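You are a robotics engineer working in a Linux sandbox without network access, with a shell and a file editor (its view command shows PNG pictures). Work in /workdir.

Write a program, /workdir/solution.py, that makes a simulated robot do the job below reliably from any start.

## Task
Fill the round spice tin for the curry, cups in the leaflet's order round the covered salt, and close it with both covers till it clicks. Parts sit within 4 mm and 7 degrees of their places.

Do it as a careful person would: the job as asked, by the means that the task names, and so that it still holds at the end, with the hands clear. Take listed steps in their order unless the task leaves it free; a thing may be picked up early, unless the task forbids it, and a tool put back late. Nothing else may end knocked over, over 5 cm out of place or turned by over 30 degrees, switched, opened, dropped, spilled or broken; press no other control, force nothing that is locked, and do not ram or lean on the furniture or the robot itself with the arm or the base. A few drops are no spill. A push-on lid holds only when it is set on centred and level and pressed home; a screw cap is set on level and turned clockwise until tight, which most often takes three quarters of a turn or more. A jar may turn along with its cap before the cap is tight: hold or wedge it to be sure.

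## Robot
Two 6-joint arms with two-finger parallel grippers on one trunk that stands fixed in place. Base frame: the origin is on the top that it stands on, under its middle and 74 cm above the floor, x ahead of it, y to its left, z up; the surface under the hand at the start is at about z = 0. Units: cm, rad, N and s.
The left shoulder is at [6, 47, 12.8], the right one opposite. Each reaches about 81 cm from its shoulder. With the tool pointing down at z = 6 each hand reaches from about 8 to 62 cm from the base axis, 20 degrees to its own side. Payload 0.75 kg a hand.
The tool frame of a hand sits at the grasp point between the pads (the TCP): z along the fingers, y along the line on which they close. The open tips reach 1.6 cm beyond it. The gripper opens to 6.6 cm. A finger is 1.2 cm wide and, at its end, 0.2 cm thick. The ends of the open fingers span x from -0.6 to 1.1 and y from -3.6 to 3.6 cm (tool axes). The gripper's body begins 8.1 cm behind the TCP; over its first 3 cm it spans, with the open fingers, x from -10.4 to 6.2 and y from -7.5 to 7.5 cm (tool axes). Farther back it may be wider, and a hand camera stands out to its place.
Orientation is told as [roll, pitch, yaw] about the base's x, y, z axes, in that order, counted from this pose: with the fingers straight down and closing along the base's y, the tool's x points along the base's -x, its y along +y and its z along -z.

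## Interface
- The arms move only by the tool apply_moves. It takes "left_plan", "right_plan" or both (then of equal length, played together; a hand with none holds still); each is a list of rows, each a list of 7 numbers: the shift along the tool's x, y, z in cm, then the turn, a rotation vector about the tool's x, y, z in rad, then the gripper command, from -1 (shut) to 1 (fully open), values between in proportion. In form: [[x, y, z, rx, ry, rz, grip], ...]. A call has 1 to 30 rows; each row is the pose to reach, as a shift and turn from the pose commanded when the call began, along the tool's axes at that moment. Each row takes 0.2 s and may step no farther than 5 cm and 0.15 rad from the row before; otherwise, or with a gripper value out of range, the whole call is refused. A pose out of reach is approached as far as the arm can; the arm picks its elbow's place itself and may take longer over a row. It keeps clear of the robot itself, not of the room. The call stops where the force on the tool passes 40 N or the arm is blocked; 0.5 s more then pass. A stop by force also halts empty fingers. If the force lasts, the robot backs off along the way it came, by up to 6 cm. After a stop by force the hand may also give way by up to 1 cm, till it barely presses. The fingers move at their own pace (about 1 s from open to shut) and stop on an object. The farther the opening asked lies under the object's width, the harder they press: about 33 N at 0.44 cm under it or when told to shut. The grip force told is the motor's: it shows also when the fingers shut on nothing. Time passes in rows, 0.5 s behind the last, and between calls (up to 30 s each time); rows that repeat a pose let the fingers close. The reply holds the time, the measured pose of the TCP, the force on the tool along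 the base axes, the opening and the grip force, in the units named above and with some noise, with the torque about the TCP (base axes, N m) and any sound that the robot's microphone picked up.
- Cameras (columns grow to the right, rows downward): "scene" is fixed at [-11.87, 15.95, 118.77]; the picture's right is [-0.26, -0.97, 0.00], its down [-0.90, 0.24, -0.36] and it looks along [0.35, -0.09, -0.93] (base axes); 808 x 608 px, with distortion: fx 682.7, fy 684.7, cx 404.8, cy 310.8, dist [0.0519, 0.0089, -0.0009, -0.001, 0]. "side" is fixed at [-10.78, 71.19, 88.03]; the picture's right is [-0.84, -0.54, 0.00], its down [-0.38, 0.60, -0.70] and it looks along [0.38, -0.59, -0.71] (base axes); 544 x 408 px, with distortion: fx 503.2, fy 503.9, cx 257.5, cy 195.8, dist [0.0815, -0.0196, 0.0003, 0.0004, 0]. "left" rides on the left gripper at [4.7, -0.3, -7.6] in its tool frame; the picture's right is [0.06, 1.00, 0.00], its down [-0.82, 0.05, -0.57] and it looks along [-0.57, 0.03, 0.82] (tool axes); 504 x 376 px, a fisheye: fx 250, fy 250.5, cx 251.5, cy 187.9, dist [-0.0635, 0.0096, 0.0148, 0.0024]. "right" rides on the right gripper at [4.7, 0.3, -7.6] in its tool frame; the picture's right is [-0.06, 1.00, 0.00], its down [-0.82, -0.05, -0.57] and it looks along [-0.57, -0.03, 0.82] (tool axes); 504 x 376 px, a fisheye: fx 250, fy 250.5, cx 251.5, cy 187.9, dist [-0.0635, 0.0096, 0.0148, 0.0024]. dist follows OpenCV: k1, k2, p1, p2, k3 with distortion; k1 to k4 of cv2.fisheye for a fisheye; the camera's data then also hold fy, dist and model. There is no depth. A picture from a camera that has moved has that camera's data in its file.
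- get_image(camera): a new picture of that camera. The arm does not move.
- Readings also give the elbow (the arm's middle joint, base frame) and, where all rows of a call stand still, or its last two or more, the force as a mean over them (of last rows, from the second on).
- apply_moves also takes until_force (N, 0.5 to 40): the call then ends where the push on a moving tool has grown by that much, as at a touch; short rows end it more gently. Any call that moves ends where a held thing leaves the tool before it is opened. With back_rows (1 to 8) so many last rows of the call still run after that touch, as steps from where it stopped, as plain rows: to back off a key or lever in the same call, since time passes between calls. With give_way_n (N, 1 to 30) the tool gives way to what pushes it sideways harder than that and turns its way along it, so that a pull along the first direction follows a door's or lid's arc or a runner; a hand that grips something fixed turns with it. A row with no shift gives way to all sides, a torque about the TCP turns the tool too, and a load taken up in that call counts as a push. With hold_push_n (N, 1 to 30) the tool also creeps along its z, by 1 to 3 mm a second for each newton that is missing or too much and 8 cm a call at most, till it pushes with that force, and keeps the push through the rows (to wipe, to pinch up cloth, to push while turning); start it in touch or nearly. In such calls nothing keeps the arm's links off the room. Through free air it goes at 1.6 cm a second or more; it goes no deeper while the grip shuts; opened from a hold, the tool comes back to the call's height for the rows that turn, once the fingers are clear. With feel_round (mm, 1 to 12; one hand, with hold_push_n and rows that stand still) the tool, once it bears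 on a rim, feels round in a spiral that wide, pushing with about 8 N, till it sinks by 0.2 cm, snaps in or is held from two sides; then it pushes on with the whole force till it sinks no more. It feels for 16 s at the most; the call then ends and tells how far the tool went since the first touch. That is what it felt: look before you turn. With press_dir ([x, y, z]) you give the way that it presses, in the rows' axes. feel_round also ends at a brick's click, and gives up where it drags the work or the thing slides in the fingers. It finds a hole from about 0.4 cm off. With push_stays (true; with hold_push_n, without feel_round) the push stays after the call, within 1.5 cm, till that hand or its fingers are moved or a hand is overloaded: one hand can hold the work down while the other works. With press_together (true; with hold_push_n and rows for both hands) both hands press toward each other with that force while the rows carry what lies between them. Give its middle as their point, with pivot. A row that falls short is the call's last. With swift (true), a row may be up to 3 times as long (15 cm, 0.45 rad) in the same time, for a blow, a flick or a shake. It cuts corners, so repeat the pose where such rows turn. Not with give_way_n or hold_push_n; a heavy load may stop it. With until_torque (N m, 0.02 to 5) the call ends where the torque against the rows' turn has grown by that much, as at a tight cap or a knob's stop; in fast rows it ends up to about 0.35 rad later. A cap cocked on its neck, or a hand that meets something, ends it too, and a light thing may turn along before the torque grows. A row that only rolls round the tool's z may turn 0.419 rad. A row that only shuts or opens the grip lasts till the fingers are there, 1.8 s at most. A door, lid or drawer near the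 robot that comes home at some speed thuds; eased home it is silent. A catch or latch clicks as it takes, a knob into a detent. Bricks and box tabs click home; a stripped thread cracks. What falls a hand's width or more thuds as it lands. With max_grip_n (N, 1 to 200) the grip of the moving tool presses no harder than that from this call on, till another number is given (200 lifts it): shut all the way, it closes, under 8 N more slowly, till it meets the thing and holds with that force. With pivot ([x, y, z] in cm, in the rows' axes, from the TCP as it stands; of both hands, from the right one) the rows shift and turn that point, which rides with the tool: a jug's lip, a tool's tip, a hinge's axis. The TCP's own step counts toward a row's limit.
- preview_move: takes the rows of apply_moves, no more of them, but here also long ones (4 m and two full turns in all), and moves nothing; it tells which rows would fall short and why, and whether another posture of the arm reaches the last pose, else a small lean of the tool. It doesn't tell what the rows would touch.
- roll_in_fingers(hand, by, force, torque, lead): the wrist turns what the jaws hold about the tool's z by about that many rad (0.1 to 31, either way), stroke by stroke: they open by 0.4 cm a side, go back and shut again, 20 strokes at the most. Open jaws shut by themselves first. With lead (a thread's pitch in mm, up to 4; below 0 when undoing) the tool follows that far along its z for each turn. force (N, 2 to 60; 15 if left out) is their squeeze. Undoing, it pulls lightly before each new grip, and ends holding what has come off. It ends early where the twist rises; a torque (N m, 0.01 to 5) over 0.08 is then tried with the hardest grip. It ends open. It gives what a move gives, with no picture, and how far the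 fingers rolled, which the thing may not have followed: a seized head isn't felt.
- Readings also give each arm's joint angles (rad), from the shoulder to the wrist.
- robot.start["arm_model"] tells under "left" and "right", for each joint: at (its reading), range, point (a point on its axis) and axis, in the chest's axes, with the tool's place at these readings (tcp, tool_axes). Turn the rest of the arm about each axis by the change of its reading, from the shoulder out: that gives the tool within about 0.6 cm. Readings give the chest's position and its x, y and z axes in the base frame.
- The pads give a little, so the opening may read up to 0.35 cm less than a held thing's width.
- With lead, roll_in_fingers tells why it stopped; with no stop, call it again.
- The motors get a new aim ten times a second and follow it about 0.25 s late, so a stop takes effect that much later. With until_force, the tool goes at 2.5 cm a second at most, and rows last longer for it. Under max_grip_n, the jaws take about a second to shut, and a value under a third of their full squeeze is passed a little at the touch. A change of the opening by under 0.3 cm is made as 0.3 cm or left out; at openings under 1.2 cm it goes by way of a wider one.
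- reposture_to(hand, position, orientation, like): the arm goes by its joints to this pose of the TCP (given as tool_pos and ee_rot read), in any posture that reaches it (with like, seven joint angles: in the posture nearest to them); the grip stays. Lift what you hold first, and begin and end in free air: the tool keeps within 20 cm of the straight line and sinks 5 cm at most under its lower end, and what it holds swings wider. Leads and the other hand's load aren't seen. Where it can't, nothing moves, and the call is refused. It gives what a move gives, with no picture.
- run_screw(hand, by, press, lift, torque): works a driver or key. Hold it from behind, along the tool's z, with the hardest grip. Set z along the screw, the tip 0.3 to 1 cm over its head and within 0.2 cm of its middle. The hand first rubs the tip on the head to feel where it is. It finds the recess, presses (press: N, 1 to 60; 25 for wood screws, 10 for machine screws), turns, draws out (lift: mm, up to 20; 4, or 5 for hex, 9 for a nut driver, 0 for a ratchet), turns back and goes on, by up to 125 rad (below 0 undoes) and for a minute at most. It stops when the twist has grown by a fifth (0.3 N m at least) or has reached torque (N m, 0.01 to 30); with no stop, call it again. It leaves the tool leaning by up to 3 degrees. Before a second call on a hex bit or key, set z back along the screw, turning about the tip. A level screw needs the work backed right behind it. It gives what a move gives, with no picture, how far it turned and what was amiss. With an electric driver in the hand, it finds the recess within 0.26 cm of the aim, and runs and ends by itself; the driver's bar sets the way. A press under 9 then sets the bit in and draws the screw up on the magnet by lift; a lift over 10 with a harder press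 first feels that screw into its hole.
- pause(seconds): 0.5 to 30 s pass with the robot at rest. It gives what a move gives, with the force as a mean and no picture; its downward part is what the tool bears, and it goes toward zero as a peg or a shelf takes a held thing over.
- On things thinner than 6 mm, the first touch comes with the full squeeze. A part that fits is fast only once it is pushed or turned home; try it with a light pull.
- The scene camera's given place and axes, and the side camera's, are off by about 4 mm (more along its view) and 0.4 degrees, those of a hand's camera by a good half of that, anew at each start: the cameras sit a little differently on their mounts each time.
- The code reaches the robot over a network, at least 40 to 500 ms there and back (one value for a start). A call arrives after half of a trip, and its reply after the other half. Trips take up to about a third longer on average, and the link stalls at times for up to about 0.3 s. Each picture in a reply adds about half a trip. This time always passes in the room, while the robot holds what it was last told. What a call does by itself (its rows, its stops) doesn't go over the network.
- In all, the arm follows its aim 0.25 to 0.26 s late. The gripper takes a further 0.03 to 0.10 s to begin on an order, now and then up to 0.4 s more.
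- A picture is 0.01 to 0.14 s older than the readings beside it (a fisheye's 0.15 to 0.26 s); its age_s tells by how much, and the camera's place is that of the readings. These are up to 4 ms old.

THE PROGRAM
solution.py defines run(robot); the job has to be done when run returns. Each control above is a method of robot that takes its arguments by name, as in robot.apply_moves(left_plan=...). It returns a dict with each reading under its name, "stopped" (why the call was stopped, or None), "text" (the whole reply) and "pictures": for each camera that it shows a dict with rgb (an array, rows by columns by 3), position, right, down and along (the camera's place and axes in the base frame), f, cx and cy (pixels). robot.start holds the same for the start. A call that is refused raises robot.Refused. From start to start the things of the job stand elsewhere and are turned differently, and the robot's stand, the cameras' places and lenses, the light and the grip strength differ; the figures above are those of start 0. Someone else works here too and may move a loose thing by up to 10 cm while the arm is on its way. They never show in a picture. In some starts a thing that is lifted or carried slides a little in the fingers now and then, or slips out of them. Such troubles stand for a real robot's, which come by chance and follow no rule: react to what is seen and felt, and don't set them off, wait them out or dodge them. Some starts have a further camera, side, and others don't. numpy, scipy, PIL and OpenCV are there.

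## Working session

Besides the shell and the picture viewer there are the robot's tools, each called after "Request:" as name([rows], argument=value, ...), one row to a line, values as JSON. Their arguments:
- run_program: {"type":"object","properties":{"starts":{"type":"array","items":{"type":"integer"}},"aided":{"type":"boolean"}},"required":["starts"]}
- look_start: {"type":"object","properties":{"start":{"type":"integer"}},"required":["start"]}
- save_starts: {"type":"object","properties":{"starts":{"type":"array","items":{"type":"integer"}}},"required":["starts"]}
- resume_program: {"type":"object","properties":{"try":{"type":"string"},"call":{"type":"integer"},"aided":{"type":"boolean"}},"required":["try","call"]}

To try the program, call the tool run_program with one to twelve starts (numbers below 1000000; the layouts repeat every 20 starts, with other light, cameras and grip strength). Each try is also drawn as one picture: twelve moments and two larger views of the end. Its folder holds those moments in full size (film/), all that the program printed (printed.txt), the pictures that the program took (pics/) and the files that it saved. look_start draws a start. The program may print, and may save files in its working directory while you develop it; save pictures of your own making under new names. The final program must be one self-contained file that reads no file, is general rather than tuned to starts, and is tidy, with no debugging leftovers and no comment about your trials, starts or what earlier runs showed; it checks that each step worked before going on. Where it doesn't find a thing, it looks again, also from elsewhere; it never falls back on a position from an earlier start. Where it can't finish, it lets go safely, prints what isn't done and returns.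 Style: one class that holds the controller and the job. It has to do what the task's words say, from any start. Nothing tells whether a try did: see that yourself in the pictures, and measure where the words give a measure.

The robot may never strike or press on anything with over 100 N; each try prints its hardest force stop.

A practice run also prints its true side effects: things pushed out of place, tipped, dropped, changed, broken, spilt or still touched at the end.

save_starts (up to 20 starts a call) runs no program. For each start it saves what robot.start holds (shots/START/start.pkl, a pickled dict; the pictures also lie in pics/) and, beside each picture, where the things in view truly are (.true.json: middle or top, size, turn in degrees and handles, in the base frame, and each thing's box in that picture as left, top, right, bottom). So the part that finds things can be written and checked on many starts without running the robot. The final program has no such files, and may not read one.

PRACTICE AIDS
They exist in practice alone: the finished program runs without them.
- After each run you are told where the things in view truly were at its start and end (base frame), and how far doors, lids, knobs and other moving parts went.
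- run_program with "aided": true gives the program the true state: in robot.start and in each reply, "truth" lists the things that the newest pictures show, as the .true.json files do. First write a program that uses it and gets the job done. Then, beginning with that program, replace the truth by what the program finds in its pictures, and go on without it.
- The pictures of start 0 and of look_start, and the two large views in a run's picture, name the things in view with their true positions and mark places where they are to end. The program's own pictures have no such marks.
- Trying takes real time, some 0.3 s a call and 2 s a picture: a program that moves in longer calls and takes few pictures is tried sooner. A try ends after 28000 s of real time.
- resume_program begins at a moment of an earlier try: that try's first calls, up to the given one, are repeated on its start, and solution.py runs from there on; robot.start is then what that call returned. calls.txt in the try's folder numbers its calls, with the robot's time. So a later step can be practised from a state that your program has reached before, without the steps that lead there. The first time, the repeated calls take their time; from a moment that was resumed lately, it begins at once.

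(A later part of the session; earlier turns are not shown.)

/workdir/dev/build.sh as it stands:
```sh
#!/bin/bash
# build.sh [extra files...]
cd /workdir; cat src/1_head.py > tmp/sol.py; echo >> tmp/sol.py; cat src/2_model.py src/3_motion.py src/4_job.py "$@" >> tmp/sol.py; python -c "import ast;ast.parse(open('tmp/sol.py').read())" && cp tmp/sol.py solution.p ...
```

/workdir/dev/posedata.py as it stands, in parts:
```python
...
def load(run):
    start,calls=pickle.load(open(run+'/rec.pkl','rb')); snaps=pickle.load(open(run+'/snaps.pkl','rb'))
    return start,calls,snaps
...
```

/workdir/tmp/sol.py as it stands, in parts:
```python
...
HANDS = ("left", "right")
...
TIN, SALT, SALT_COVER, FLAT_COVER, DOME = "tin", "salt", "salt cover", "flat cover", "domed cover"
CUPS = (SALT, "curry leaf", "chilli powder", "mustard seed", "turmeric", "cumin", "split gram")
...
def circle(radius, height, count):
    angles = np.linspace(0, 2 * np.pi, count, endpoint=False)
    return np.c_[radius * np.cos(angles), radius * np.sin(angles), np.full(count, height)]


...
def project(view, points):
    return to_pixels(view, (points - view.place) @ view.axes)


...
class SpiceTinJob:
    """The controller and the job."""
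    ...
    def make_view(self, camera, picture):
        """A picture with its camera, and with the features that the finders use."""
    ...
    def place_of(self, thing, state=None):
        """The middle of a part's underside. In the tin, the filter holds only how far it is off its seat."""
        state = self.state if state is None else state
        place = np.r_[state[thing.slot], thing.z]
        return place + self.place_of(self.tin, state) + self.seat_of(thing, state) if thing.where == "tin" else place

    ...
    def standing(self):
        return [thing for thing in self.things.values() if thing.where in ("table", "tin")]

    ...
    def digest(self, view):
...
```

```bash
cd /workdir; cat src/3_motion.py
```

```text
    # ---- Room to move

    def clearance(self, points, ignored=None, walk_in=True):
        """Least gap between each set of points and all that stands about. A set begins with a fingertip."""
        heights = points[..., 2]

        def off(centre):
            return np.linalg.norm(points[..., :2] - centre[:2], axis=-1)

        gaps = [np.where(heights < 0.3, heights, np.inf)]
        gaps += [corner_gap(off(np.zeros(2)) - radius, heights - top) for radius, top in TRUNK]
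        gaps += [corner_gap(off(arm.shoulder) - radius, heights - top)
                 for arm in self.arms.values() for radius, top in SHOULDER]
        for thing in self.standing():
            if thing is ignored:
                continue
            shape, away, above = thing.shape, off(self.place_of(thing)), heights - thing.z
            gap = corner_gap(away - shape.radius, above - shape.body)
            if thing.name == TIN and walk_in:
                within = np.minimum(corner_gap(TIN_BORE - away, above - shape.body),
                                    corner_gap(LEDGE_RADIUS - away, above - LEDGE_TOP))
                gap = np.where(away[..., :1] < shape.radius, within, gap)
            elif shape.height > shape.body:
                gap = np.minimum(gap, corner_gap(away - shape.width / 2, above - shape.height))
            gaps.append(gap)
        if self.leaflet:
            local = (points - self.leaflet.place) @ turn(self.leaflet.yaw * UP)
            in_front = local[..., 2] * np.sin(LEAFLET.lean) - local[..., 0] * np.cos(LEAFLET.lean)
            gaps.append(np.max([in_front, np.abs(local[..., 1]) - LEAFLET.half_width, heights - LEAFLET.height,
                                local[..., 0] - LEAFLET.depth], axis=0) - 1)
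        return np.min(gaps, axis=(0, -1))

    @staticmethod
    def held_points(arm):
        """Points on the held part, in the tool frame."""
        held, shape = arm.held, arm.held.thing.shape
        outline = np.vstack([circle(shape.radius, height, 36) for height in (0, shape.body)])
        across = unit(np.cross([0.3, 0.8, 0.5], held.up))
        return held.offset + outline @ np.array([across, np.cross(held.up, across), held.up])

    def load_points(self, arm):
        """Points on the hand and on what it holds, in the tool frame."""
        if not arm.held:
            return hand_points(FULLY_OPEN)
        return np.vstack([hand_points(arm.held.width), self.held_points(arm)])

    def posture(self, arm, pose, near=None):
        """Joint readings for a pose that is comfortably within reach, or None."""
        wrist = pose[0] - WRIST * pose[1][:, 2] - arm.shoulder
        if np.linalg.norm(wrist) > REACH + 0.5:
            return None
        if near is None:
            first = bearing(arm.tcp - arm.shoulder)
            roll = wrap(heading_of(pose[1]) - bearing(wrist)) - wrap(heading_of(arm.tool) - first)
            near = arm.zero.copy()
            near[0] += np.sign(arm.directions[0, 2]) * wrap(bearing(wrist) - first)
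            near[5] += np.sign(arm.directions[5, 2]) * roll
        joints = self.joints_for(arm, *pose, near)
        if joints is None or np.any(joints < arm.limits[:, 0] + 0.06) or np.any(joints > arm.limits[:, 1] - 0.06):
            return None
        return joints if joints[2] > 0.35 and joints[4] > 0.3 else None

    @staticmethod
    def sweep(arm, start, goal, pull, rise):
        """Poses from start to goal that swing round the shoulder, drawn in and raised on the way."""
        def polar(pose):
            ray, heading = pose[0] - arm.shoulder, heading_of(pose[1])
            azimuth = bearing(ray)
            roll = wrap(heading - bearing(ray - WRIST * pose[1][:, 2]))
            return np.r_[np.hypot(*ray[:2]), azimuth, pose[0][2], azimuth + roll + wrap(heading - azimuth - roll),
                         turn_vector(turn(-heading * UP) @ pose[1] @ POINTING_DOWN)]

        def pose_at(share):
            radius, azimuth, height, heading, *tilt = first + share * (last - first)
            bulge = np.sqrt(max(np.sin(np.pi * share), 0))
            place = arm.shoulder * [1, 1, 0] + (radius - pull * bulge) * level(azimuth) + (height + rise * bulge) * UP
            return place, turn(heading * UP) @ turn(tilt) @ POINTING_DOWN

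        first, last = polar(start), polar(goal)
        shares = (1 - np.cos(np.linspace(0, np.pi, 25))) / 2
        poses = [pose_at(share) for share in shares]
        lengths = np.cumsum([0] + [distance(*pair) + 1e-6 for pair in zip(poses, poses[1:])])
        pace = 2.6 if arm.held else 3.3
        return [pose_at(share) for share in np.interp(eased(lengths[-1], pace) * lengths[-1], lengths, shares)]

    # ---- Moving

    def send(self, arm, rows, **options):
        try:
            self.reading = self.robot.apply_moves(**{arm.hand + "_plan": np.array(rows).tolist()}, **options)
        except self.robot.Refused as refusal:
            raise Trouble(f"a move was refused: {refusal}") from refusal
        self.listen(self.reading)

    def listen(self, reply):
        self.clicks += any(sound in str(reply.get("heard")) for sound in ("snap", "click"))

    def reach(self, arm, pose, near):
        joints = self.joints_for(arm, *pose, near)
        if joints is None:
            raise Trouble(f"the {arm.hand} hand can't reach that far")
        return joints

    def follow(self, arm, poses, free=True, fine=False):
        """Lead the tool through these poses, a row each.

        Each joint is aimed past its goal by its friction, except in a fine correction.
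        After a move in free air, what the joints fell short by is added to later aims.
        """
        joints, aims = self.exact_joints(arm), [arm.command]
        for pose in poses:
            wanted = self.reach(arm, pose, joints)
            if not fine:
                lag = FRICTION_LAG + LAG_BY_REACH * np.linalg.norm((pose[0] - arm.shoulder)[:2])
                arm.play = np.clip(arm.play + 6 * (wanted - joints), -lag, lag)
            joints = wanted
            last, aim = aims[-1], self.forward(arm, wanted + arm.bias + arm.play)[:2]
            count = int(distance(last, aim) / 3.7) + 1
            aims += [blend(last, aim, (k + 1) / count) for k in range(count)]
        aims = aims[1:] + [aims[-1]] * 2
        for first in range(0, len(aims), 30):
            self.aim(arm, aims[first:first + 30])
        if free:
            arm.bias = np.clip(wanted + arm.bias - self.exact_joints(arm), -0.04, 0.04)

    def aim(self, arm, aims):
        """Command these poses in one call, and check that it ran as asked."""
        place, axes = arm.command
        self.send(arm, [np.r_[(at - place) @ axes, turn_vector(axes.T @ at_axes), arm.grip] for at, at_axes in aims])
        arm.command = aims[-1]
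        if self.reading["stopped"]:
            arm.command, arm.play, arm.bias = self.read_pose(arm.hand), np.zeros(6), np.zeros(6)
            raise Trouble(self.reading["stopped"])
        if "out of reach" in self.reading["text"]:
            arm.command = self.forward(arm, self.exact_joints(arm) + arm.bias + arm.play)[:2]
            raise Trouble(f"the {arm.hand} hand fell short of its goal")

    def glide(self, arm, goal, pace=1.5, **options):
        """Move straight to a pose."""
        start = self.tool_pose(arm)
        self.follow(arm, [blend(start, goal, share) for share in eased(distance(start, goal), pace)], **options)

    def bear_down(self, arm, pose, force):
        """Stay at a pose and push straight down: each joint is aimed off by what it gives under that force."""
        joints = self.reach(arm, pose, self.read_joints(arm))
        give = COMPLIANCE * force * self.forward(arm, joints)[2][2]
        aim = self.forward(arm, joints + arm.bias + arm.play - give)[:2]
        self.aim(arm, [blend(arm.command, aim, share) for share in (0.25, 0.5, 0.75, 1, 1, 1)])

    def centre(self, arm, goal, within):
        """Correct the tool's place till it is this near the goal across, and near enough in height."""
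        for _ in range(8):
            place, axes = self.tool_pose(arm)
            miss = goal[0] - place
            if not -0.5 < miss[2] < 0.3 or distance((goal[0], axes), goal) > 0.6:
                self.glide(arm, goal)
            elif np.hypot(*miss[:2]) > within:
                self.follow(arm, [(place + miss * [1, 1, 0], axes)], fine=True)
            else:
                return

    def route(self, arm, goal):
        """Poses that lead to a goal over the top of all that stands about, or None."""
        start, points = self.tool_pose(arm), self.load_points(arm)

        def gaps(poses):
            return self.clearance(np.array([place + points @ axes.T for place, axes in poses]))

        needed = min(1.2, gaps([start, goal]).min() - 0.3)
        for pull, rise in ((0, 0), (0, 2), (3, 2), (6, 3), (10, 4), (-4, 3), (15, 8), (-8, 8)):
            poses, joints = self.sweep(arm, start, goal, pull, rise), self.read_joints(arm)
            if gaps(poses).min() < needed:
                continue
            for pose in poses[1:]:
                joints = self.posture(arm, pose, joints)
                if joints is None:
                    break
            else:
                return poses
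        return None

    def travel(self, arm, goal):
        poses = self.route(arm, goal)
        if poses is None:
            raise Trouble(f"the {arm.hand} arm has no free way")
        self.follow(arm, poses)

    @staticmethod
    def grip_for(opening):
        return 2 * min(opening / FULLY_OPEN, 1) - 1

    def set_fingers(self, arm, opening, **options):
        arm.grip = self.grip_for(opening)
        self.send(arm, [[0] * 6 + [arm.grip]] * 3, **options)

    def rise(self, arm, margin=0.0):
        """Lift the hand and its load to the height at which they pass over all parts."""
        place, axes = self.tool_pose(arm)
        top = max([CARRY_HEIGHT] + [thing.z + thing.shape.height + 1.8 for thing in self.standing()])
        lift = (top + margin - (place + self.load_points(arm) @ axes.T)[:, 2].min()) * UP
        if lift[2] < 0.8:
            return
        for pull in (0, 0.5, 1, 2, 4):
            goal = place + lift - pull * level(bearing(place - arm.shoulder)), axes
            if self.posture(arm, goal, self.read_joints(arm)) is not None:
                break
        self.glide(arm, goal, pace=1.2)

    def park(self, arm):
        side = np.sign(arm.shoulder[1])
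        goal = arm.shoulder * [1, 1, 0] + 24 * level(0.2 * side) + 22 * UP, tool_axes(-0.3 * side, 0)
        if distance(self.tool_pose(arm), goal) > 4:
            self.travel(arm, goal)
```

```bash
cd /workdir; sed -n 1,300p src/4_job.py
```

```text
    # ---- Finding things

    def look(self, camera):
        """Take a picture and bring the map, and the pose of a held part, up to date with it."""
        view = self.take(camera)
        for arm in self.arms.values():
            if arm.held:
                if arm is view.arm:
                    self.measure_held(view)
                place, axes = self.tool_pose(arm)
                self.mask(view, project(view, place + self.held_points(arm) @ axes.T))
        return self.digest(view)

    def digest(self, view):
        tin_was = self.place_of(self.tin)
        view.seen, view.missed = self.measure(view)
        view.seen |= self.discover(view, [name for name, thing in self.things.items() if thing.where is None
                                          or thing.where == "table" and name in view.missed])
        view.missed -= view.seen
        if np.linalg.norm(self.place_of(self.tin) - tin_was) > 1.5:
            self.seat_votes, self.seats_read = 0, False
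        if TIN in view.seen and view.arm and not self.seats_read:
            self.seat_votes = self.seat_votes + self.seat_pattern(view)
        if not self.leaflet and not view.arm:
            self.read_leaflet(view)
        return view

    def look_about(self):
        """Yield pictures of the table: first with the arms out of the way, then from many places."""
        self.make_room()
        yield [self.look(camera) for camera in self.fixed_cameras]
        for radius, swing in ((24, 0.8), (24, 1.6), (40, 0.9), (40, 0.2), (24, -0.6), (22, 2.1)):
            for arm in self.arms.values():
                azimuth = -swing * np.sign(arm.shoulder[1])
                pose = arm.shoulder * [1, 1, 0] + radius * level(azimuth) + 24 * UP, tool_axes(azimuth, 0)
                self.make_room(arm)
                if self.route(arm, pose):
                    arm.grip = 1.0
                    self.travel(arm, pose)
                    yield [self.look(camera) for camera in [arm.hand] + self.fixed_cameras]

    def look_round(self, spot, arm=None, nearest=9):
        """Pictures of a spot from close by and from three sides, as far as a hand gets there."""
        arm = arm or min(self.arms.values(), key=lambda arm: np.linalg.norm(spot - arm.shoulder))
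        points, poses = hand_points(FULLY_OPEN), []
        for swing in sorted(np.arange(-8, 9) * 0.3, key=abs):
            heading = bearing(spot - arm.shoulder) + swing
            for back in range(nearest, 22, 4):
                pose = spot * [1, 1, 0] - back * level(heading) + 16 * UP, tool_axes(heading, 0.1)
                if self.clearance((pose[0] + points @ pose[1].T)[None]) > 2 and self.posture(arm, pose) is not None:
                    poses.append((swing, pose))
                    break
        if not poses:
            return []
        poses, views = sorted(poses[:7], key=lambda pose: pose[0]), []
        self.make_room(arm)
        arm.grip = 1.0
        for index in (0, len(poses) // 2, -1):
            self.travel(arm, poses[index][1])
            views.append(self.look(arm.hand))
        return views

    def check_round(self, spot, arm=None):
        """Look round a spot and check that the parts there are where they should be."""
        views = self.look_round(spot, arm)
        for thing in self.uncovered():
            unseen = all(thing.name not in view.seen for view in views)
            missed = unseen and any(thing.name in view.missed for view in views)
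            off_seat = thing.where == "tin" and np.linalg.norm(self.state[thing.slot]) > OFF_SEAT
            if (missed or off_seat) and np.linalg.norm((self.place_of(thing) - spot)[:2]) < 12:
                self.lose(thing)
                raise Trouble(f"the {thing.name} is not where it should be")

    def check_level(self, thing, arm):
        """Check that a cover lies level in the tin, with no edge hanging on the rim."""
        views = self.look_round(self.place_of(thing), arm)
        if views and self.misfit(thing, *self.find_pose(thing, self.place_of(thing), views)[1:]) > MISFIT:
            self.lose(thing)
            raise Trouble(f"the {thing.name} lies askew")

    def survey(self):
        """Find the parts and read the leaflet."""
        for views in self.look_about():
            if not self.leaflet:
                self.read_leaflet(views[0])
            if self.leaflet and len(self.standing()) == len(self.things):
                break
        if not self.leaflet:
            raise Trouble("the leaflet can't be read")
        self.surveyed = True

    def read_seats(self):
        """See how the tin is turned: by the cups that are in it, or else by the rims of its seats."""
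        turned = self.state[self.turn_slot]
        self.reset(self.turn_slot, turned, 0.1)
        self.check_round(self.place_of(self.tin))
        if all(self.things[name].where != "tin" for name in CUPS[1:]):
            if not np.any(self.seat_votes):
                raise Trouble("the tin's seats can't be seen")
            seat = np.radians(self.seat_votes.argmax() / 2)
            self.reset(self.turn_slot, turned + wrap(6 * (seat - turned)) / 6, 0.015)
        self.seats_read = True

    def odd_spots(self, view, thing):
        """Places where a picture shows something of a cup's size that is not on the map."""
        view = Record(**{**vars(view), "clear": view.clear.copy()})
        for other in self.standing():
            rims = np.vstack([circle(other.shape.radius, height, 24) for height in (0, other.shape.body)])
            self.mask(view, project(view, self.place_of(other) + rims))
        return [spot for spot in self.find_discs(view, CUP.radius, 2.0, 3.4)
                if spot[0] > 0 and self.room_at(thing, spot[None]) > 1.5 - thing.shape.radius
                and self.against_table(view, spot[None] + CUP.radius * UP)]

    def locate(self, thing):
        """Find a part that has been lost, wherever and however it lies."""
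        def gap(spot, other=thing.lost_at):
            return np.linalg.norm((spot - other)[:2])

        tried = []
        for views in self.look_about():
            odd = [spot for view in views for spot in self.odd_spots(view, thing)]
            odd += [self.place_of(other) for other in self.standing() if other.name in WIDE]
            likely = sorted((spot for spot in odd if gap(spot) < 20), key=gap) + [thing.lost_at]
            for _ in range(4):
                spots = [self.place_of(thing)] * (thing.where == "table") + likely + sorted(odd, key=gap)
                spots = [spot for spot in spots if all(gap(spot, old) > 3 for old in tried)]
                if not spots:
                    break
                tried.append(spots[0])
                if self.examine(thing, spots[0], views):
                    thing.lost = False
                    return
        raise Trouble(f"the {thing.name} is nowhere to be found")

    def examine(self, thing, spot, overview):
        """Look closely for a lost part, and take it up if it lies askew. Returns whether it was there."""
        views, is_cup = self.look_round(spot), thing.shape is CUP
        seen = sum((thing.name in view.seen) - (thing.name in view.missed) for view in views) > 1
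        if seen and not (is_cup and self.upside_down(self.place_of(thing) + CUP.body / 2 * UP, views)):
            return True
        if not views or thing is self.tin:
            return False
        sure = 0.38 if is_cup else 0.52
        score, middle, up = self.find_pose(thing, spot, views + overview)
        if score > sure - 0.08:
            views += self.look_round(middle, nearest=5)
            score, middle, up = self.find_pose(thing, middle, views + overview)
        thing.where = None
        if score < sure:
            return False
        if is_cup and up[2] > 0.9 and self.upside_down(middle, views):
            up = -up
        on_table = middle[2] < self.sag(thing.shape, up) + 0.3 and self.room_at(thing, middle[None] * [1, 1, 0]) > -2
        if self.misfit(thing, middle, up) < (2 * thing.clicked if thing.name in CLICKING else MISFIT):
            self.put_in_tin(thing)
        elif on_table and up[2] > np.cos(0.08):
            self.put_on_table(thing, middle, 0.2)
        else:
            self.rescue(thing, middle, up, on_table)
        return True

    def make_room(self, arm=None):
        for other in self.arms.values():
            if other is not arm:
                self.park(other)

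    def target(self, thing):
        """Where a part belongs."""
        on_salt = thing.name == SALT_COVER and self.things[SALT].where == "tin"
        base = self.place_of(self.things[SALT] if on_salt else self.tin)
        return base * [1, 1, 0] + self.seat_of(thing, self.state) + RESTING_HEIGHT[thing.name] * UP

    def misfit(self, thing, middle, up):
        """How far at most the rim of a part with this middle and axis is from where it belongs."""
        off = middle - thing.shape.body / 2 * UP - self.target(thing)
        return np.linalg.norm(off) + thing.shape.radius * np.linalg.norm(up - UP)

    # ---- Planning

    @staticmethod
    def grasp_pose(shape, place, heading, lean, shift):
        """The tool's pose when it holds a part that stands at this place."""
        axes = tool_axes(heading, lean)
        return place + (shape.grasp + 0.4 * abs(np.sin(lean))) * UP + shift * level(heading) - axes @ TIP, axes

    @staticmethod
    def hover_height(thing, place):
        """The height from which a part is let down on this place."""
        return max(CARRY_HEIGHT, ENTRY_HEIGHT[thing.name] + 3.5) if place[2] > 0 else CARRY_HEIGHT

    @staticmethod
    def gap_for(thing, place):
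        """How wide the fingers open round a part at this place: between the cups there is little room."""
        return min(thing.shape.width + (0.55 if thing.shape is CUP and place[2] > 0 else 1.6), FULLY_OPEN)

    def best_pose(self, arm, thing, poses, costs, opening, lift):
        """The cost and the index of the best of these grasps; the arm has to reach `lift` above it too."""
        places, axes = np.array([pose[0] for pose in poses]), np.array([pose[1] for pose in poses])
        spare = REACH - np.linalg.norm(places - WRIST * axes[..., 2] + lift * UP - arm.shoulder, axis=1)
        usable = np.flatnonzero(spare > 0)
        if not len(usable):
            return np.inf, 0
        points = hand_points(opening)
        fingers, body = points[:, 2] > -6, points[:, 2] < -6
        body[0] = True
        points = places[usable, None] + points @ axes[usable].transpose(0, 2, 1)
        near, far = self.clearance(points[:, fingers], thing), self.clearance(points[:, body], thing)
        costs = (costs[usable] + 0.15 * np.maximum(0, 3 - spare[usable]) + 0.3 * np.maximum(0, 1 - near)
                 + 6 * np.maximum(0, 0.3 - near) + np.maximum(0, 1 - far))
        for index in np.argsort(costs):
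            ends = (moved(poses[usable[index]], above * UP) for above in (0, lift))
            if min(near[index], far[index]) > -0.1 and all(self.posture(arm, end) is not None for end in ends):
                return costs[index], usable[index]
        return np.inf, 0

    def best_heading(self, arm, thing, place, lean, shift):
        """The cost and the heading of the best way to hold an upright part at this place."""
        rolls = np.radians(np.arange(-155, 156, 5))
        headings = bearing(place - arm.shoulder) + rolls
        poses = [self.grasp_pose(thing.shape, place, heading, lean, shift) for heading in headings]
        cost, index = self.best_pose(arm, thing, poses, 0.15 * np.abs(rolls), self.gap_for(thing, place),
                                     self.hover_height(thing, place) - place[2])
        return cost, headings[index]

    def room_at(self, thing, spots):
        return self.clearance(spots[:, None] + UP, thing, walk_in=False) - thing.shape.radius

    def free_spots(self, thing, arms):
        """Places on the table with room for a part, those nearest to the arms first."""
        spots = box(np.arange(14, 56, 2.5), np.arange(-50, 51, 2.5), [0])
        room = self.room_at(thing, spots)
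        reaches = np.array([np.linalg.norm((spots - arm.shoulder)[:, :2], axis=1) for arm in arms])
        costs = 0.1 * np.abs(reaches - 42).max(0) + np.maximum(0, 5 - room)
        return spots[[index for index in np.argsort(costs) if room[index] > 2]]

    def plan(self, thing):
        """The next carry for a part: to its place, or to a spot on the table from where that is easier."""
        known = {}

        def hold(arm, place, lean, shift):
            key = (arm.hand, *place, lean, shift)
            if key not in known:
                known[key] = self.best_heading(arm, thing, place, lean, shift)
            return known[key]

        def best_way(start, goal):
            best, tight = Record(cost=np.inf), thing.name in CUPS[1:] and goal[2] > 0
            for lean, shift, arm in product(LEANS, SHIFTS if tight else [0], self.arms.values()):
                doubt = sum(way.arm is arm and abs(way.lean - lean) < 0.1 for way in thing.failed)
                cost, headings = 1.5 * abs(lean) + 0.5 * abs(shift) + 0.3 * doubt ** 2, []
                for place in (goal, start):
                    if cost < best.cost:
                        more, heading = hold(arm, place, lean, shift)
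                        cost, headings = cost + more, headings + [heading]
                if cost < best.cost:
                    best = Record(cost=cost, arm=arm, lean=lean, shift=shift, first=headings[1], last=headings[0],
                                  spot=None)
            return best

        start, goal = self.place_of(thing), self.target(thing)
        way = best_way(start, goal)
        if way.cost > RELAY_COST + 0.5:
            for spot in self.free_spots(thing, self.arms.values())[:4]:
                there = best_way(start, spot)
                there.cost, there.spot = there.cost + best_way(spot, goal).cost + RELAY_COST, spot
                way = min(way, there, key=lambda way: way.cost)
        if way.cost == np.inf:
            raise Trouble(f"neither hand can bring the {thing.name} to its place")
        return way

    @staticmethod
    def odd_grasps(shape, middle, up, by_ends, as_it_lies):
        """Yield the poses, leans and costs of the grasps on a part that lies askew."""
        for heading, lean in product(np.radians(range(0, 360, 10)), np.radians(range(-45, 56, 5))):
            axes = tool_axes(heading, lean)
            skew = axes[:, 1] @ up
            closing = np.sign(skew) * up if by_ends else unit(axes[:, 1] - skew * up)
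            twist = np.cross(axes[:, 1], closing)
            axes = turn(twist) @ axes
            slant = slant_of(up @ axes)
            if axes[:, 1] @ closing < 0.999 or np.linalg.norm(twist) > 0.45 or shape is not CUP and abs(slant) > 0.6:
                continue
            along = shape.grasp - 0.5 + 1.1 * np.cos(slant) - shape.body / 2
            tip = middle + (-0.8 * axes[:, 2] if by_ends else along * up + 0.6 * axes[:, 2])
            cost = 6 + abs(lean) if as_it_lies else 0.5 * abs(slant) + 2 * abs(slant - np.clip(slant, *LEAN_LIMITS))
            yield (tip - axes @ TIP, axes), lean, cost + np.linalg.norm(twist)

    def plan_rescue(self, thing, middle, up, on_table):
        """The best grasp on a part that lies askew.

        Which end of a lying cup is its mouth shows surely only on the table, so it is first laid there as it lies.
        """
        shape, lying, ways = thing.shape, thing.shape is CUP and up[2] < 0.6, []
        lift = max(CARRY_HEIGHT - middle[2] + self.sag(shape, up), 6)
        for by_ends in (False, True) if lying else (False,):
            as_it_lies, width = lying and (by_ends or not on_table), shape.body if by_ends else shape.width
            grasps = list(self.odd_grasps(shape, middle, up, by_ends, as_it_lies))
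            for arm, spare in product(self.arms.values() if grasps else (), (1.0, 0.55)):
                poses, leans, costs = zip(*grasps)
```

```bash
cd /workdir; sed -n 300,583p src/4_job.py
```

```text
                poses, leans, costs = zip(*grasps)
                rolls = wrap(np.array([heading_of(axes) for _, axes in poses]) - bearing(middle - arm.shoulder))
                cost, index = self.best_pose(arm, thing, poses, costs + 0.15 * np.abs(rolls), width + spare, lift)
                ways.append(Record(cost=cost - spare, arm=arm, pose=poses[index], width=width, opening=width + spare,
                                   lift=lift, lean=leans[index] if as_it_lies else None))
        ways = [way for way in ways if way.cost < np.inf]
        if not ways:
            raise Trouble(f"the {thing.name} can't be gripped as it lies")
        return min(ways, key=lambda way: way.cost)

    # ---- Handling

    def pick(self, thing, way):
        """Take a part up, looking at it again and again on the way down."""
        arm, shape, planned = way.arm, thing.shape, self.place_of(thing)
        opening = self.gap_for(thing, planned)

        def pose(above):
            return moved(self.grasp_pose(shape, self.place_of(thing), way.first, way.lean, way.shift), above * UP)

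        def check():
            if thing.name not in self.look(arm.hand).seen:
                self.lose(thing)
            if thing.where is None or np.linalg.norm(self.place_of(thing) - planned) > 1.5:
                raise Trouble(f"the {thing.name} is not where it was")
            place, axes = pose(0)
            if self.clearance((place + hand_points(opening) @ axes.T)[None], thing) < -0.4:
                raise Trouble(f"something is in the way at the {thing.name}")

        self.make_room(arm)
        arm.grip = self.grip_for(opening)
        self.travel(arm, pose(CARRY_HEIGHT))
        check()
        above = shape.height - shape.grasp + 0.9
        self.glide(arm, pose(above))
        check()
        self.centre(arm, pose(above), 0.17)
        self.glide(arm, pose(0), pace=1)
        self.centre(arm, pose(0), 0.17)
        check()
        self.lift(arm, thing, self.place_of(thing) + shape.body / 2 * UP, UP, shape.width)

    def rescue(self, thing, middle, up, on_table):
        """Take up a part that lies askew or on top of something, and bring it to the table."""
        way = self.plan_rescue(thing, middle, up, on_table)
        arm, pose = way.arm, way.pose
        self.make_room(arm)
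        arm.grip = self.grip_for(way.opening)
        self.travel(arm, moved(pose, way.lift * UP))
        self.glide(arm, moved(pose, 4 * UP))
        score = self.pose_scorer(thing, middle, [self.look(arm.hand)], 0.2, 32)
        if score(np.array([[*middle, *up], [*middle, *-up]])).max() < 0.1:
            raise Trouble(f"the {thing.name} is not where it was")
        self.centre(arm, moved(pose, 4 * UP), 0.17)
        self.glide(arm, pose, pace=0.8)
        self.centre(arm, pose, 0.17)
        self.lift(arm, thing, middle, up, way.width, way.lean)
        self.set_aside(arm)

    def holds(self, arm):
        return abs(self.opening(arm) - arm.held.width) < 0.5

    def lift(self, arm, thing, middle, up, width, lean=None):
        """Shut the fingers on a part that has this middle and axis, and raise it. With a lean it is kept as it lies."""
        self.set_fingers(arm, 0, max_grip_n=GRIP_FORCE)
        if abs(self.opening(arm) - width) > 0.5:
            self.lose(thing, middle)
            raise Trouble(f"the {thing.name} is not between the fingers")
        tool, axes = self.tool_pose(arm)
        up = unit(up @ axes * ([0, 1, 0] if abs(up @ axes[:, 1]) > 0.7 else [1, 0, 1]))
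        offset = (middle - tool) @ axes * [1, 0, 1] + TIP * [0, 1, 0] - up * thing.shape.body / 2
        arm.held = Record(thing=thing, width=width, lean=lean, gripped=(offset, up), offset=offset, up=up,
                          clicks=self.clicks)
        thing.where, thing.clicked = "hand", False
        self.rise(arm)
        self.check_hold(arm)

    def check_hold(self, arm):
        if not self.holds(arm):
            raise Trouble(f"the {arm.held.thing.name} has slipped")
        return self.look(arm.hand)

    @staticmethod
    def carrying_lean(arm):
        """The lean that sets the held part down as it should, or as near to that as the hand can get at the table."""
        return np.clip(slant_of(arm.held.up) if arm.held.lean is None else arm.held.lean, *LEAN_LIMITS)

    def holding_pose(self, arm, place, heading):
        """The tool's pose that has the held part standing at this place."""
        axes = tool_axes(heading, self.carrying_lean(arm))
        lowest = ((self.held_points(arm) - arm.held.offset) @ axes[2]).min()
        return place - axes @ arm.held.offset - lowest * UP, axes

    def held_place(self, arm):
        place, axes = self.tool_pose(arm)
        return place + axes @ arm.held.offset

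    def let_go(self, arm):
        """Release the held part at its place on the map, and check that it stays there."""
        thing, arm.held = arm.held.thing, None
        self.set_fingers(arm, self.gap_for(thing, self.place_of(thing)))
        self.rise(arm)
        if thing.where and thing.name not in self.look(arm.hand).seen:
            self.check_round(self.place_of(thing), arm)

    def set_down(self, arm, spot, heading):
        """Stand the held part on the table."""
        thing = arm.held.thing
        self.travel(arm, self.holding_pose(arm, spot + CARRY_HEIGHT * UP, heading))
        self.check_hold(arm)
        if self.room_at(thing, spot[None]) < 1:
            raise Trouble(f"there is no room for the {thing.name}")
        self.glide(arm, self.holding_pose(arm, spot + 1.2 * UP, heading))
        self.glide(arm, self.holding_pose(arm, spot - 0.1 * UP, heading), pace=0.5, free=False)
        self.put_on_table(thing, self.held_place(arm), 0.3)
        if arm.held.lean is not None:
            self.lose(thing)
        self.let_go(arm)

    def set_aside(self, arm):
        """Stand the held part wherever there is room."""
        thing = arm.held.thing
        for spot in self.free_spots(thing, [arm]):
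            cost, heading = self.best_heading(arm, thing, spot, self.carrying_lean(arm), 0)
            if cost < 1.5 and self.route(arm, self.holding_pose(arm, spot + CARRY_HEIGHT * UP, heading)):
                self.set_down(arm, spot, heading)
                return
        raise Trouble(f"there is no room for the {thing.name}")

    def abandon(self, arm):
        """Let the held part down on whatever lies below it."""
        (place, axes), depths = self.tool_pose(arm), np.arange(0, 30, 0.2)
        gaps = self.clearance(place + self.load_points(arm) @ axes.T - depths[:, None, None] * UP)
        self.glide(arm, (place - depths[np.argmax(gaps < 0.1)] * UP, axes), pace=0.5, free=False)
        self.lose(arm.held.thing, self.held_place(arm))
        self.let_go(arm)

    def put(self, thing, way):
        """Bring the held part into its place. The arm is most exact in long, straight steps downward."""
        arm, entry, rest = way.arm, ENTRY_HEIGHT[thing.name], RESTING_HEIGHT[thing.name]
        aside = np.zeros(3)

        def pose(height):
            inward = -0.05 * self.seat_of(thing, self.state) * (height > 4)
            return self.holding_pose(arm, self.target(thing) * [1, 1, 0] + height * UP + inward + aside, way.last)

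        def miss():
            return np.hypot(*(self.tool_pose(arm)[0] - pose(self.held_place(arm)[2])[0])[:2])

        def highest_edge():
            return self.held_place(arm)[2] + thing.shape.radius * np.hypot(*self.tool_pose(arm)[1][:2] @ arm.held.up)

        def shows_tin(view):
            return any(name == TIN or self.things[name].where == "tin" for name in view.seen)

        self.travel(arm, pose(self.hover_height(thing, self.target(thing))))
        found = (shows_tin(self.check_hold(arm)) or thing.name in WIDE
                 or any(shows_tin(self.look(camera)) for camera in self.fixed_cameras))
        if not found or not self.seats_read:
            raise Trouble("the tin is not where it was")
        if thing.shape is CUP:
            self.glide(arm, pose(6.7))
            self.centre(arm, pose(6.7), 0.3)
        for attempt in range(7):
            for above in (3.5, 2.1, 0.7):
                if distance(self.tool_pose(arm), pose(entry + above)) > 0.8:
                    self.glide(arm, pose(entry + above))
                    self.check_hold(arm)
            if miss() > AIM_WITHIN[thing.name] + 0.02 * attempt:
                continue
            self.glide(arm, pose(rest + 0.05), pace=0.5, free=False)
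            self.bear_down(arm, pose(min(self.held_place(arm)[2], rest + 0.3) - 0.15), 2)
            self.check_hold(arm)
            if highest_edge() < SET_ON_BELOW[thing.name]:
                break
            aside = 0.06 * min(attempt, 4) * level(2.4 * attempt)
        else:
            raise Trouble(f"the {thing.name} does not go in")
        if thing.name in CLICKING:
            self.press(arm)
        self.put_in_tin(thing)
        self.let_go(arm)
        if thing.name == FLAT_COVER:
            self.check_level(thing, arm)

    def press(self, arm):
        """Press the held cover straight down, ever harder, till it clicks."""
        (place, axes), force = self.tool_pose(arm), 3
        while self.clicks == arm.held.clicks and force < 42 and self.reading[arm.hand + "_mean force"][2] < 33:
            force += 4
            place[2] = self.tool_pose(arm)[0][2]
            self.bear_down(arm, (place, axes), force)
        self.bear_down(arm, self.tool_pose(arm), 0)
        if self.clicks == arm.held.clicks:
            raise Trouble(f"the {arm.held.thing.name} does not click")
        arm.held.thing.clicked = True

    # ---- The job

    def install(self, thing):
        """Carry a part to its place, or a step nearer to it."""
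        self.look("scene")
        way = self.plan(thing)
        if thing.name in WIDE and way.spot is None:
            self.check_round(self.place_of(self.tin), way.arm)
        thing.failed.append(way)
        self.pick(thing, way)
        if way.spot is None:
            self.put(thing, way)
        else:
            self.set_down(way.arm, way.spot, way.last)
        thing.failed.pop()

    def recover(self):
        """After a step has failed: get both hands out of the way, see where everything is and let go."""
        for arm in self.arms.values():
            if arm.held and not self.holds(arm):
                self.lose(arm.held.thing, self.held_place(arm))
                arm.held = None
            if not arm.held and arm.grip < -0.99:
                self.set_fingers(arm, self.opening(arm) + 0.6)
            self.rise(arm, 2)
        self.make_room()
        for name in self.look("scene").missed:
            if self.things[name].where == "table":
                self.lose(self.things[name])
        for arm in self.arms.values():
            if arm.held:
                self.set_aside(arm)

    def left_to_do(self):
        order = (SALT, *(self.leaflet.order if self.leaflet else CUPS[1:]), SALT_COVER, FLAT_COVER, DOME)
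        return [name for name in order if self.things[name].where != "tin"]

    def step(self):
        """Do the next thing that is needed."""
        lost = [thing for thing in self.things.values() if thing.where is None or thing.lost]
        if self.upset:
            self.recover()
            self.upset = False
        elif not self.surveyed:
            self.survey()
        elif lost:
            self.locate(max(lost, key=lambda thing: thing is self.tin))
        elif not self.seats_read:
            self.read_seats()
        else:
            self.install(self.things[self.left_to_do()[0]])

    def work(self):
        for camera in self.fixed_cameras + list(HANDS):
            self.digest(self.make_view(camera, self.robot.start["pictures"][camera]))
        troubles = Counter()
        for _ in range(80):
            if not self.left_to_do() or max(troubles.values(), default=0) > 3:
                break
            try:
                self.step()
            except SETBACKS as trouble:
                print(f"Setback: {trouble}.")
                troubles[str(trouble)] += 1
                self.upset = True
        self.finish()

    def finish(self):
        """Leave the hands empty and clear of the tin, and tell how things stand."""
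        for attempt in range(5):
            try:
                for arm in self.arms.values():
                    if arm.held and attempt > 1:
                        self.abandon(arm)
                if self.upset:
                    self.recover()
                self.make_room()
                break
            except SETBACKS as trouble:
                print(f"Setback: {trouble}.")
                self.upset = True
        left = self.left_to_do()
        print(f"Not done. Not in place: {', '.join(left)}." if left else "The tin is filled and has clicked shut.")


def run(robot):
    SpiceTinJob(robot).work()
```

```bash
cd /workdir; cat dev/t_disc.py; ls shots | wc -l; ls shots/0 shots/0/pics; python - <<'E'
import json
d=json.load(open('/workdir/shots/0/pics/000_scene.true.json'))
print(json.dumps(d)[:1800])
E
```

```text
import pickle,json,sys,time
exec(open('tmp/sol.py').read())
np.set_printoptions(precision=2,suppress=True,linewidth=170)
NM={'round spice tin':TIN,'flat inner cover':FLAT_COVER}
nm=lambda n:NM.get(n,n.replace(' cup',''))
for s in range(20):
    st=pickle.load(open(f'shots/{s}/start.pkl','rb')); job=SpiceTinJob(Record(start=st))
    T={}
    for cn in st['pictures']: T.update({nm(t['name']):t for t in json.load(open(f'shots/{s}/pics/000_{cn}.true.json'))['things']})
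    t0=time.time(); out=[]
    for cn in('scene','side','left','right'):
        v=job.make_view(cn,st['pictures'][cn])
        if v.arm: out.append('L%d'%job.calibrate_lens(v))
        seen,missed=job.measure(v)
        f=job.discover(v,[n for n,t in job.things.items() if t.where is None])
        out.append(f'{cn}:{len(seen)}+{len(f)}'+(f' missed{missed}' if missed else ''))
        if not v.arm and not job.leaflet: job.read_leaflet(v)
    err={n:np.linalg.norm(job.place_of(t)[:2]-T[n]['centre'][:2]) for n,t in job.things.items() if t.where and n in T}
    lf=job.leaflet
    if lf and 'leaflet' not in T: le=(lf.order==list(CUPS[1:]),lf.place.round(1).tolist())
    elif lf:
        a=np.radians(T['leaflet']['yaw']+90); c=np.r_[T['leaflet']['centre'][:2],0]-9.9*level(a)
        le=(lf.order==list(CUPS[1:]),(lf.place-c)[:2].round(1).tolist(),float(round(lf.yaw-a,2)))
    else: le=None
    print(s,' '.join(out),'| max err %.2f'%max(err.values()),[n for n in err if err[n]>1.2],'nf',[n for n,t in job.things.items() if not t.where],le,'%.1fs'%(time.time()-t0))
100
shots/0:
pics
start.pkl

shots/0/pics:
000_left.json
000_left.png
000_left.true.json
000_right.json
000_right.png
000_right.true.json
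000_scene.json
000_scene.png
000_scene.true.json
000_side.json
000_side.png
000_side.true.json
{"time_s": 0.0, "things": [{"name": "round spice tin", "centre": [42.2, -5.5, 3.3], "size": [20.4, 20.4, 6.6], "yaw": -98.0, "tilt": 0, "foot_top_z": [0.0, 6.6], "box": [388, 186, 499, 299]}, {"name": "salt cup", "centre": [29.4, -45.0, 1.7], "size": [5.6, 5.6, 3.4], "yaw": -91.0, "tilt": 0, "foot_top_z": [0.0, 3.4], "box": [645, 240, 676, 273]}, {"name": "turmeric cup", "centre": [43.7, 16.4, 1.7], "size": [5.6, 5.6, 3.4], "yaw": 50.0, "tilt": 0, "foot_top_z": [0.0, 3.4], "box": [315, 250, 342, 283]}, {"name": "mustard seed cup", "centre": [44.1, -24.8, 1.7], "size": [5.6, 5.6, 3.4], "yaw": 138.0, "tilt": 0, "foot_top_z": [0.0, 3.4], "box": [521, 208, 550, 231]}, {"name": "chilli powder cup", "centre": [53.6, 11.6, 1.7], "size": [5.6, 5.6, 3.4], "yaw": -23.0, "tilt": 0, "foot_top_z": [0.0, 3.4], "box": [327, 198, 354, 224]}, {"name": "curry leaf cup", "centre": [22.9, 4.4, 1.7], "size": [5.6, 5.6, 3.4], "yaw": 158.0, "tilt": 0, "foot_top_z": [0.0, 3.4], "box": [402, 335, 435, 370]}, {"name": "split gram cup", "centre": [13.7, 4.6, 1.7], "size": [5.6, 5.6, 3.4], "yaw": -75.0, "tilt": 0, "foot_top_z": [0.0, 3.4], "box": [415, 384, 449, 420]}, {"name": "cumin cup", "centre": [26.9, 35.9, 1.7], "size": [5.6, 5.6, 3.4], "yaw": 81.0, "tilt": 0, "foot_top_z": [0.0, 3.4], "box": [222, 358, 258, 393]}, {"name": "flat inner cover", "centre": [54.1, 37.2, 0.9], "size": [19.6, 19.6, 1.7], "yaw": 85.0, "tilt": 0, "foot_top_z": [0.0, 1.7], "box": [158, 201, 248, 294]}, {"name": "salt cover", "centre": [20.5, -25.7, 1.0], "size": [5.6, 5.6, 1.9], "yaw": 158.0, "tilt": 0, "foot_top_z": [0.0, 1.9], "box": [565, 312, 596, 341]}, {"name": "domed cover", "centre": [48.0, -43.3, 2.1], "size": [21.2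, 21.2, 4.2], "yaw": -165.0, "tilt": 0, "foot_top_z": [0.0, 4.3], "box": [565, 131, 671, 227]
```

```bash
cd /workdir; cat > dev/t_disc.py <<'E'
import pickle,json,sys,time,os
exec(open('tmp/sol.py').read())
np.set_printoptions(precision=2,suppress=True,linewidth=170)
NM={'round spice tin':TIN,'flat inner cover':FLAT_COVER}
nm=lambda n:NM.get(n,n.replace(' cup',''))
noside='noside' in sys.argv
starts=sorted(int(x) for x in os.listdir('shots'))
for s in starts:
    st=pickle.load(open(f'shots/{s}/start.pkl','rb'))
    T={}
    for cn in st['pictures']: T.update({nm(t['name']):t for t in json.load(open(f'shots/{s}/pics/000_{cn}.true.json'))['things']})
    hasside='side' in st['pictures']
    if noside: st['pictures'].pop('side',None)
    job=SpiceTinJob(Record(start=st))
    t0=time.time(); out=[]
    for cn in job.fixed_cameras+list(HANDS):
        v=job.digest(job.make_view(cn,st['pictures'][cn]))
        if v.missed: out.append(f'{cn} missed {v.missed}')
        if v.arm and not v.arm.calibrated: out.append(cn+' uncal')
    err={n:np.linalg.norm(job.place_of(t)[:2]-T[n]['centre'][:2]) for n,t in job.things.items() if t.where and n in T}
    lf=job.leaflet
    print(s,'side' if hasside else 'NOSIDE',' '.join(out),'| max %.2f'%max(err.values()),'BAD' if max(err.values())>1.5 else '',[n for n in err if err[n]>1.5] or '','nf',[n for n,t in job.things.items() if not t.where],'LF',(lf.order==list(CUPS[1:])) if lf else None,flush=True)
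E
dev/build.sh; (OMP_NUM_THREADS=1 python dev/t_disc.py > tmp/disc_a.txt 2>&1 &) ; OMP_NUM_THREADS=1 timeout 570 python dev/t_disc.py noside > tmp/disc_b.txt 2>&1; wc -l tmp/disc_?.txt
```

```text
  86 tmp/disc_a.txt
 100 tmp/disc_b.txt
 186 total
```

```bash
cd /workdir; sleep 100; wc -l tmp/disc_?.txt; for f in a b; do echo == $f; grep -c NOSIDE tmp/disc_$f.txt; echo "bad/missed/uncal:"; grep -E "BAD|missed|uncal|Error" tmp/disc_$f.txt | cut -c1-200; echo "leaflet:"; awk '{print $NF}' tmp/disc_$f.txt | sort | uniq -c; echo "not found:"; grep -o "nf \[.*\]" tmp/disc_$f.txt | sort | uniq -c | sort -rn | head -12; done
```

```text
 100 tmp/disc_a.txt
 100 tmp/disc_b.txt
 200 total
== a
0
bad/missed/uncal:
9 side right missed {'tin'} | max 1.17   nf [] LF True
13 side left missed {'salt cover'} | max 0.73   nf ['cumin'] LF True
17 side side missed {'tin'} | max 0.54   nf [] LF True
547 side  | max 1.54 BAD ['domed cover'] nf ['salt', 'curry leaf', 'mustard seed'] LF True
578 side  | max 1.65 BAD ['salt', 'domed cover'] nf [] LF True
leaflet:
      2 None
     98 True
not found:
     72 nf []
      9 nf ['domed cover']
      4 nf ['tin']
      4 nf ['flat cover']
      3 nf ['salt cover']
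      1 nf ['tin', 'domed cover']
      1 nf ['split gram', 'salt cover']
      1 nf ['salt', 'mustard seed']
      1 nf ['salt', 'domed cover']
      1 nf ['salt', 'curry leaf', 'mustard seed']
      1 nf ['mustard seed', 'domed cover']
      1 nf ['cumin']
== b
0
bad/missed/uncal:
13 side left missed {'salt cover'} | max 0.77   nf ['cumin'] LF True
514 side  | max 2.04 BAD ['domed cover'] nf ['salt cover', 'flat cover'] LF True
523 side right missed {'flat cover', 'tin'} | max 4.95 BAD ['tin', 'flat cover'] nf [] LF True
532 side  | max 2.21 BAD ['mustard seed', 'salt cover'] nf ['flat cover', 'domed cover'] LF True
547 side  | max 1.64 BAD ['chilli powder', 'flat cover', 'domed cover'] nf ['salt', 'curry leaf', 'mustard seed'] LF True
553 side  | max 1.54 BAD ['salt', 'domed cover'] nf ['flat cover'] LF True
573 side  | max 1.58 BAD ['salt'] nf ['domed cover'] LF True
578 side  | max 1.93 BAD ['salt', 'salt cover', 'domed cover'] nf [] LF True
leaflet:
      4 None
     96 True
not found:
     31 nf []
     21 nf ['flat cover']
     14 nf ['domed cover']
     11 nf ['flat cover', 'domed cover']
      3 nf ['tin', 'domed cover']
      3 nf ['salt cover', 'flat cover']
      2 nf ['salt cover']
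      1 nf ['tin']
      1 nf ['tin', 'flat cover']
      1 nf ['split gram', 'salt cover', 'flat cover']
      1 nf ['split gram', 'domed cover']
      1 nf ['salt']
```

```bash
cd /workdir; cat > tmp/t523.py <<'E'
import pickle,json,sys,time,os
exec(open('tmp/sol.py').read())
np.set_printoptions(precision=2,suppress=True,linewidth=170)
NM={'round spice tin':TIN,'flat inner cover':FLAT_COVER}
nm=lambda n:NM.get(n,n.replace(' cup',''))
s=int(sys.argv[1])
st=pickle.load(open(f'shots/{s}/start.pkl','rb'))
T={}
for cn in st['pictures']: T.update({nm(t['name']):t for t in json.load(open(f'shots/{s}/pics/000_{cn}.true.json'))['things']})
if 'noside' in sys.argv: st['pictures'].pop('side',None)
job=SpiceTinJob(Record(start=st))
ims=[]
for cn in job.fixed_cameras+list(HANDS):
    v=job.digest(job.make_view(cn,st['pictures'][cn]))
    print(cn,'seen',v.seen,'missed',v.missed)
    print('   ',{n:(job.place_of(t)[:2]-T[n]['centre'][:2]).round(1).tolist() for n,t in job.things.items() if t.where and n in T})
    im=st['pictures'][cn]['rgb'].copy()
    for t in job.standing():
        for p in project(v,job.place_of(t)+circle(*t.shape.ring,60)): cv2.circle(im,tuple(int(x) for x in p),1,(255,0,0),-1)
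    ims.append(cv2.resize(im,None,fx=500/im.shape[0],fy=500/im.shape[0]))
for h in HANDS: print(h,np.degrees(job.state[job.arms[h].joint_slot]))
cv2.imwrite('tmp/o.png',np.hstack(ims)[...,::-1])
E
python tmp/t523.py 523 noside
```

```text
scene seen {'salt cover', 'chilli powder', 'cumin', 'salt', 'turmeric', 'curry leaf', 'domed cover'} missed set()
    {'salt': [0.6, 0.9], 'curry leaf': [0.7, 1.1], 'chilli powder': [0.6, 1.0], 'turmeric': [0.6, 1.0], 'cumin': [0.6, 1.1], 'salt cover': [0.5, 0.8], 'domed cover': [0.6, 0.7]}
left seen {'tin', 'flat cover', 'mustard seed'} missed set()
    {'salt': [0.1, 0.8], 'curry leaf': [0.0, 1.0], 'chilli powder': [-0.1, 0.9], 'mustard seed': [2.6, 0.6], 'turmeric': [0.0, 0.9], 'cumin': [-0.1, 1.0], 'tin': [2.7, 0.3], 'salt cover': [0.1, 0.7], 'flat cover': [3.6, -0.0], 'domed cover': [0.2, 0.7]}
right seen {'salt cover', 'mustard seed', 'turmeric', 'salt', 'split gram', 'curry leaf'} missed {'tin', 'flat cover'}
    {'salt': [0.4, 0.9], 'curry leaf': [0.3, 1.2], 'chilli powder': [0.1, 1.0], 'mustard seed': [0.4, 0.9], 'turmeric': [0.3, 1.0], 'cumin': [0.2, 1.1], 'split gram': [0.5, 0.9], 'tin': [2.0, -0.5], 'salt cover': [0.4, 0.8], 'flat cover': [4.9, -0.9], 'domed cover': [0.6, 0.8]}
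left [ 0.8   1.34 -0.29 -7.05 -0.66 -3.01]
right [-0.32 -0.03 -0.52  4.   -1.54 -0.79]
```

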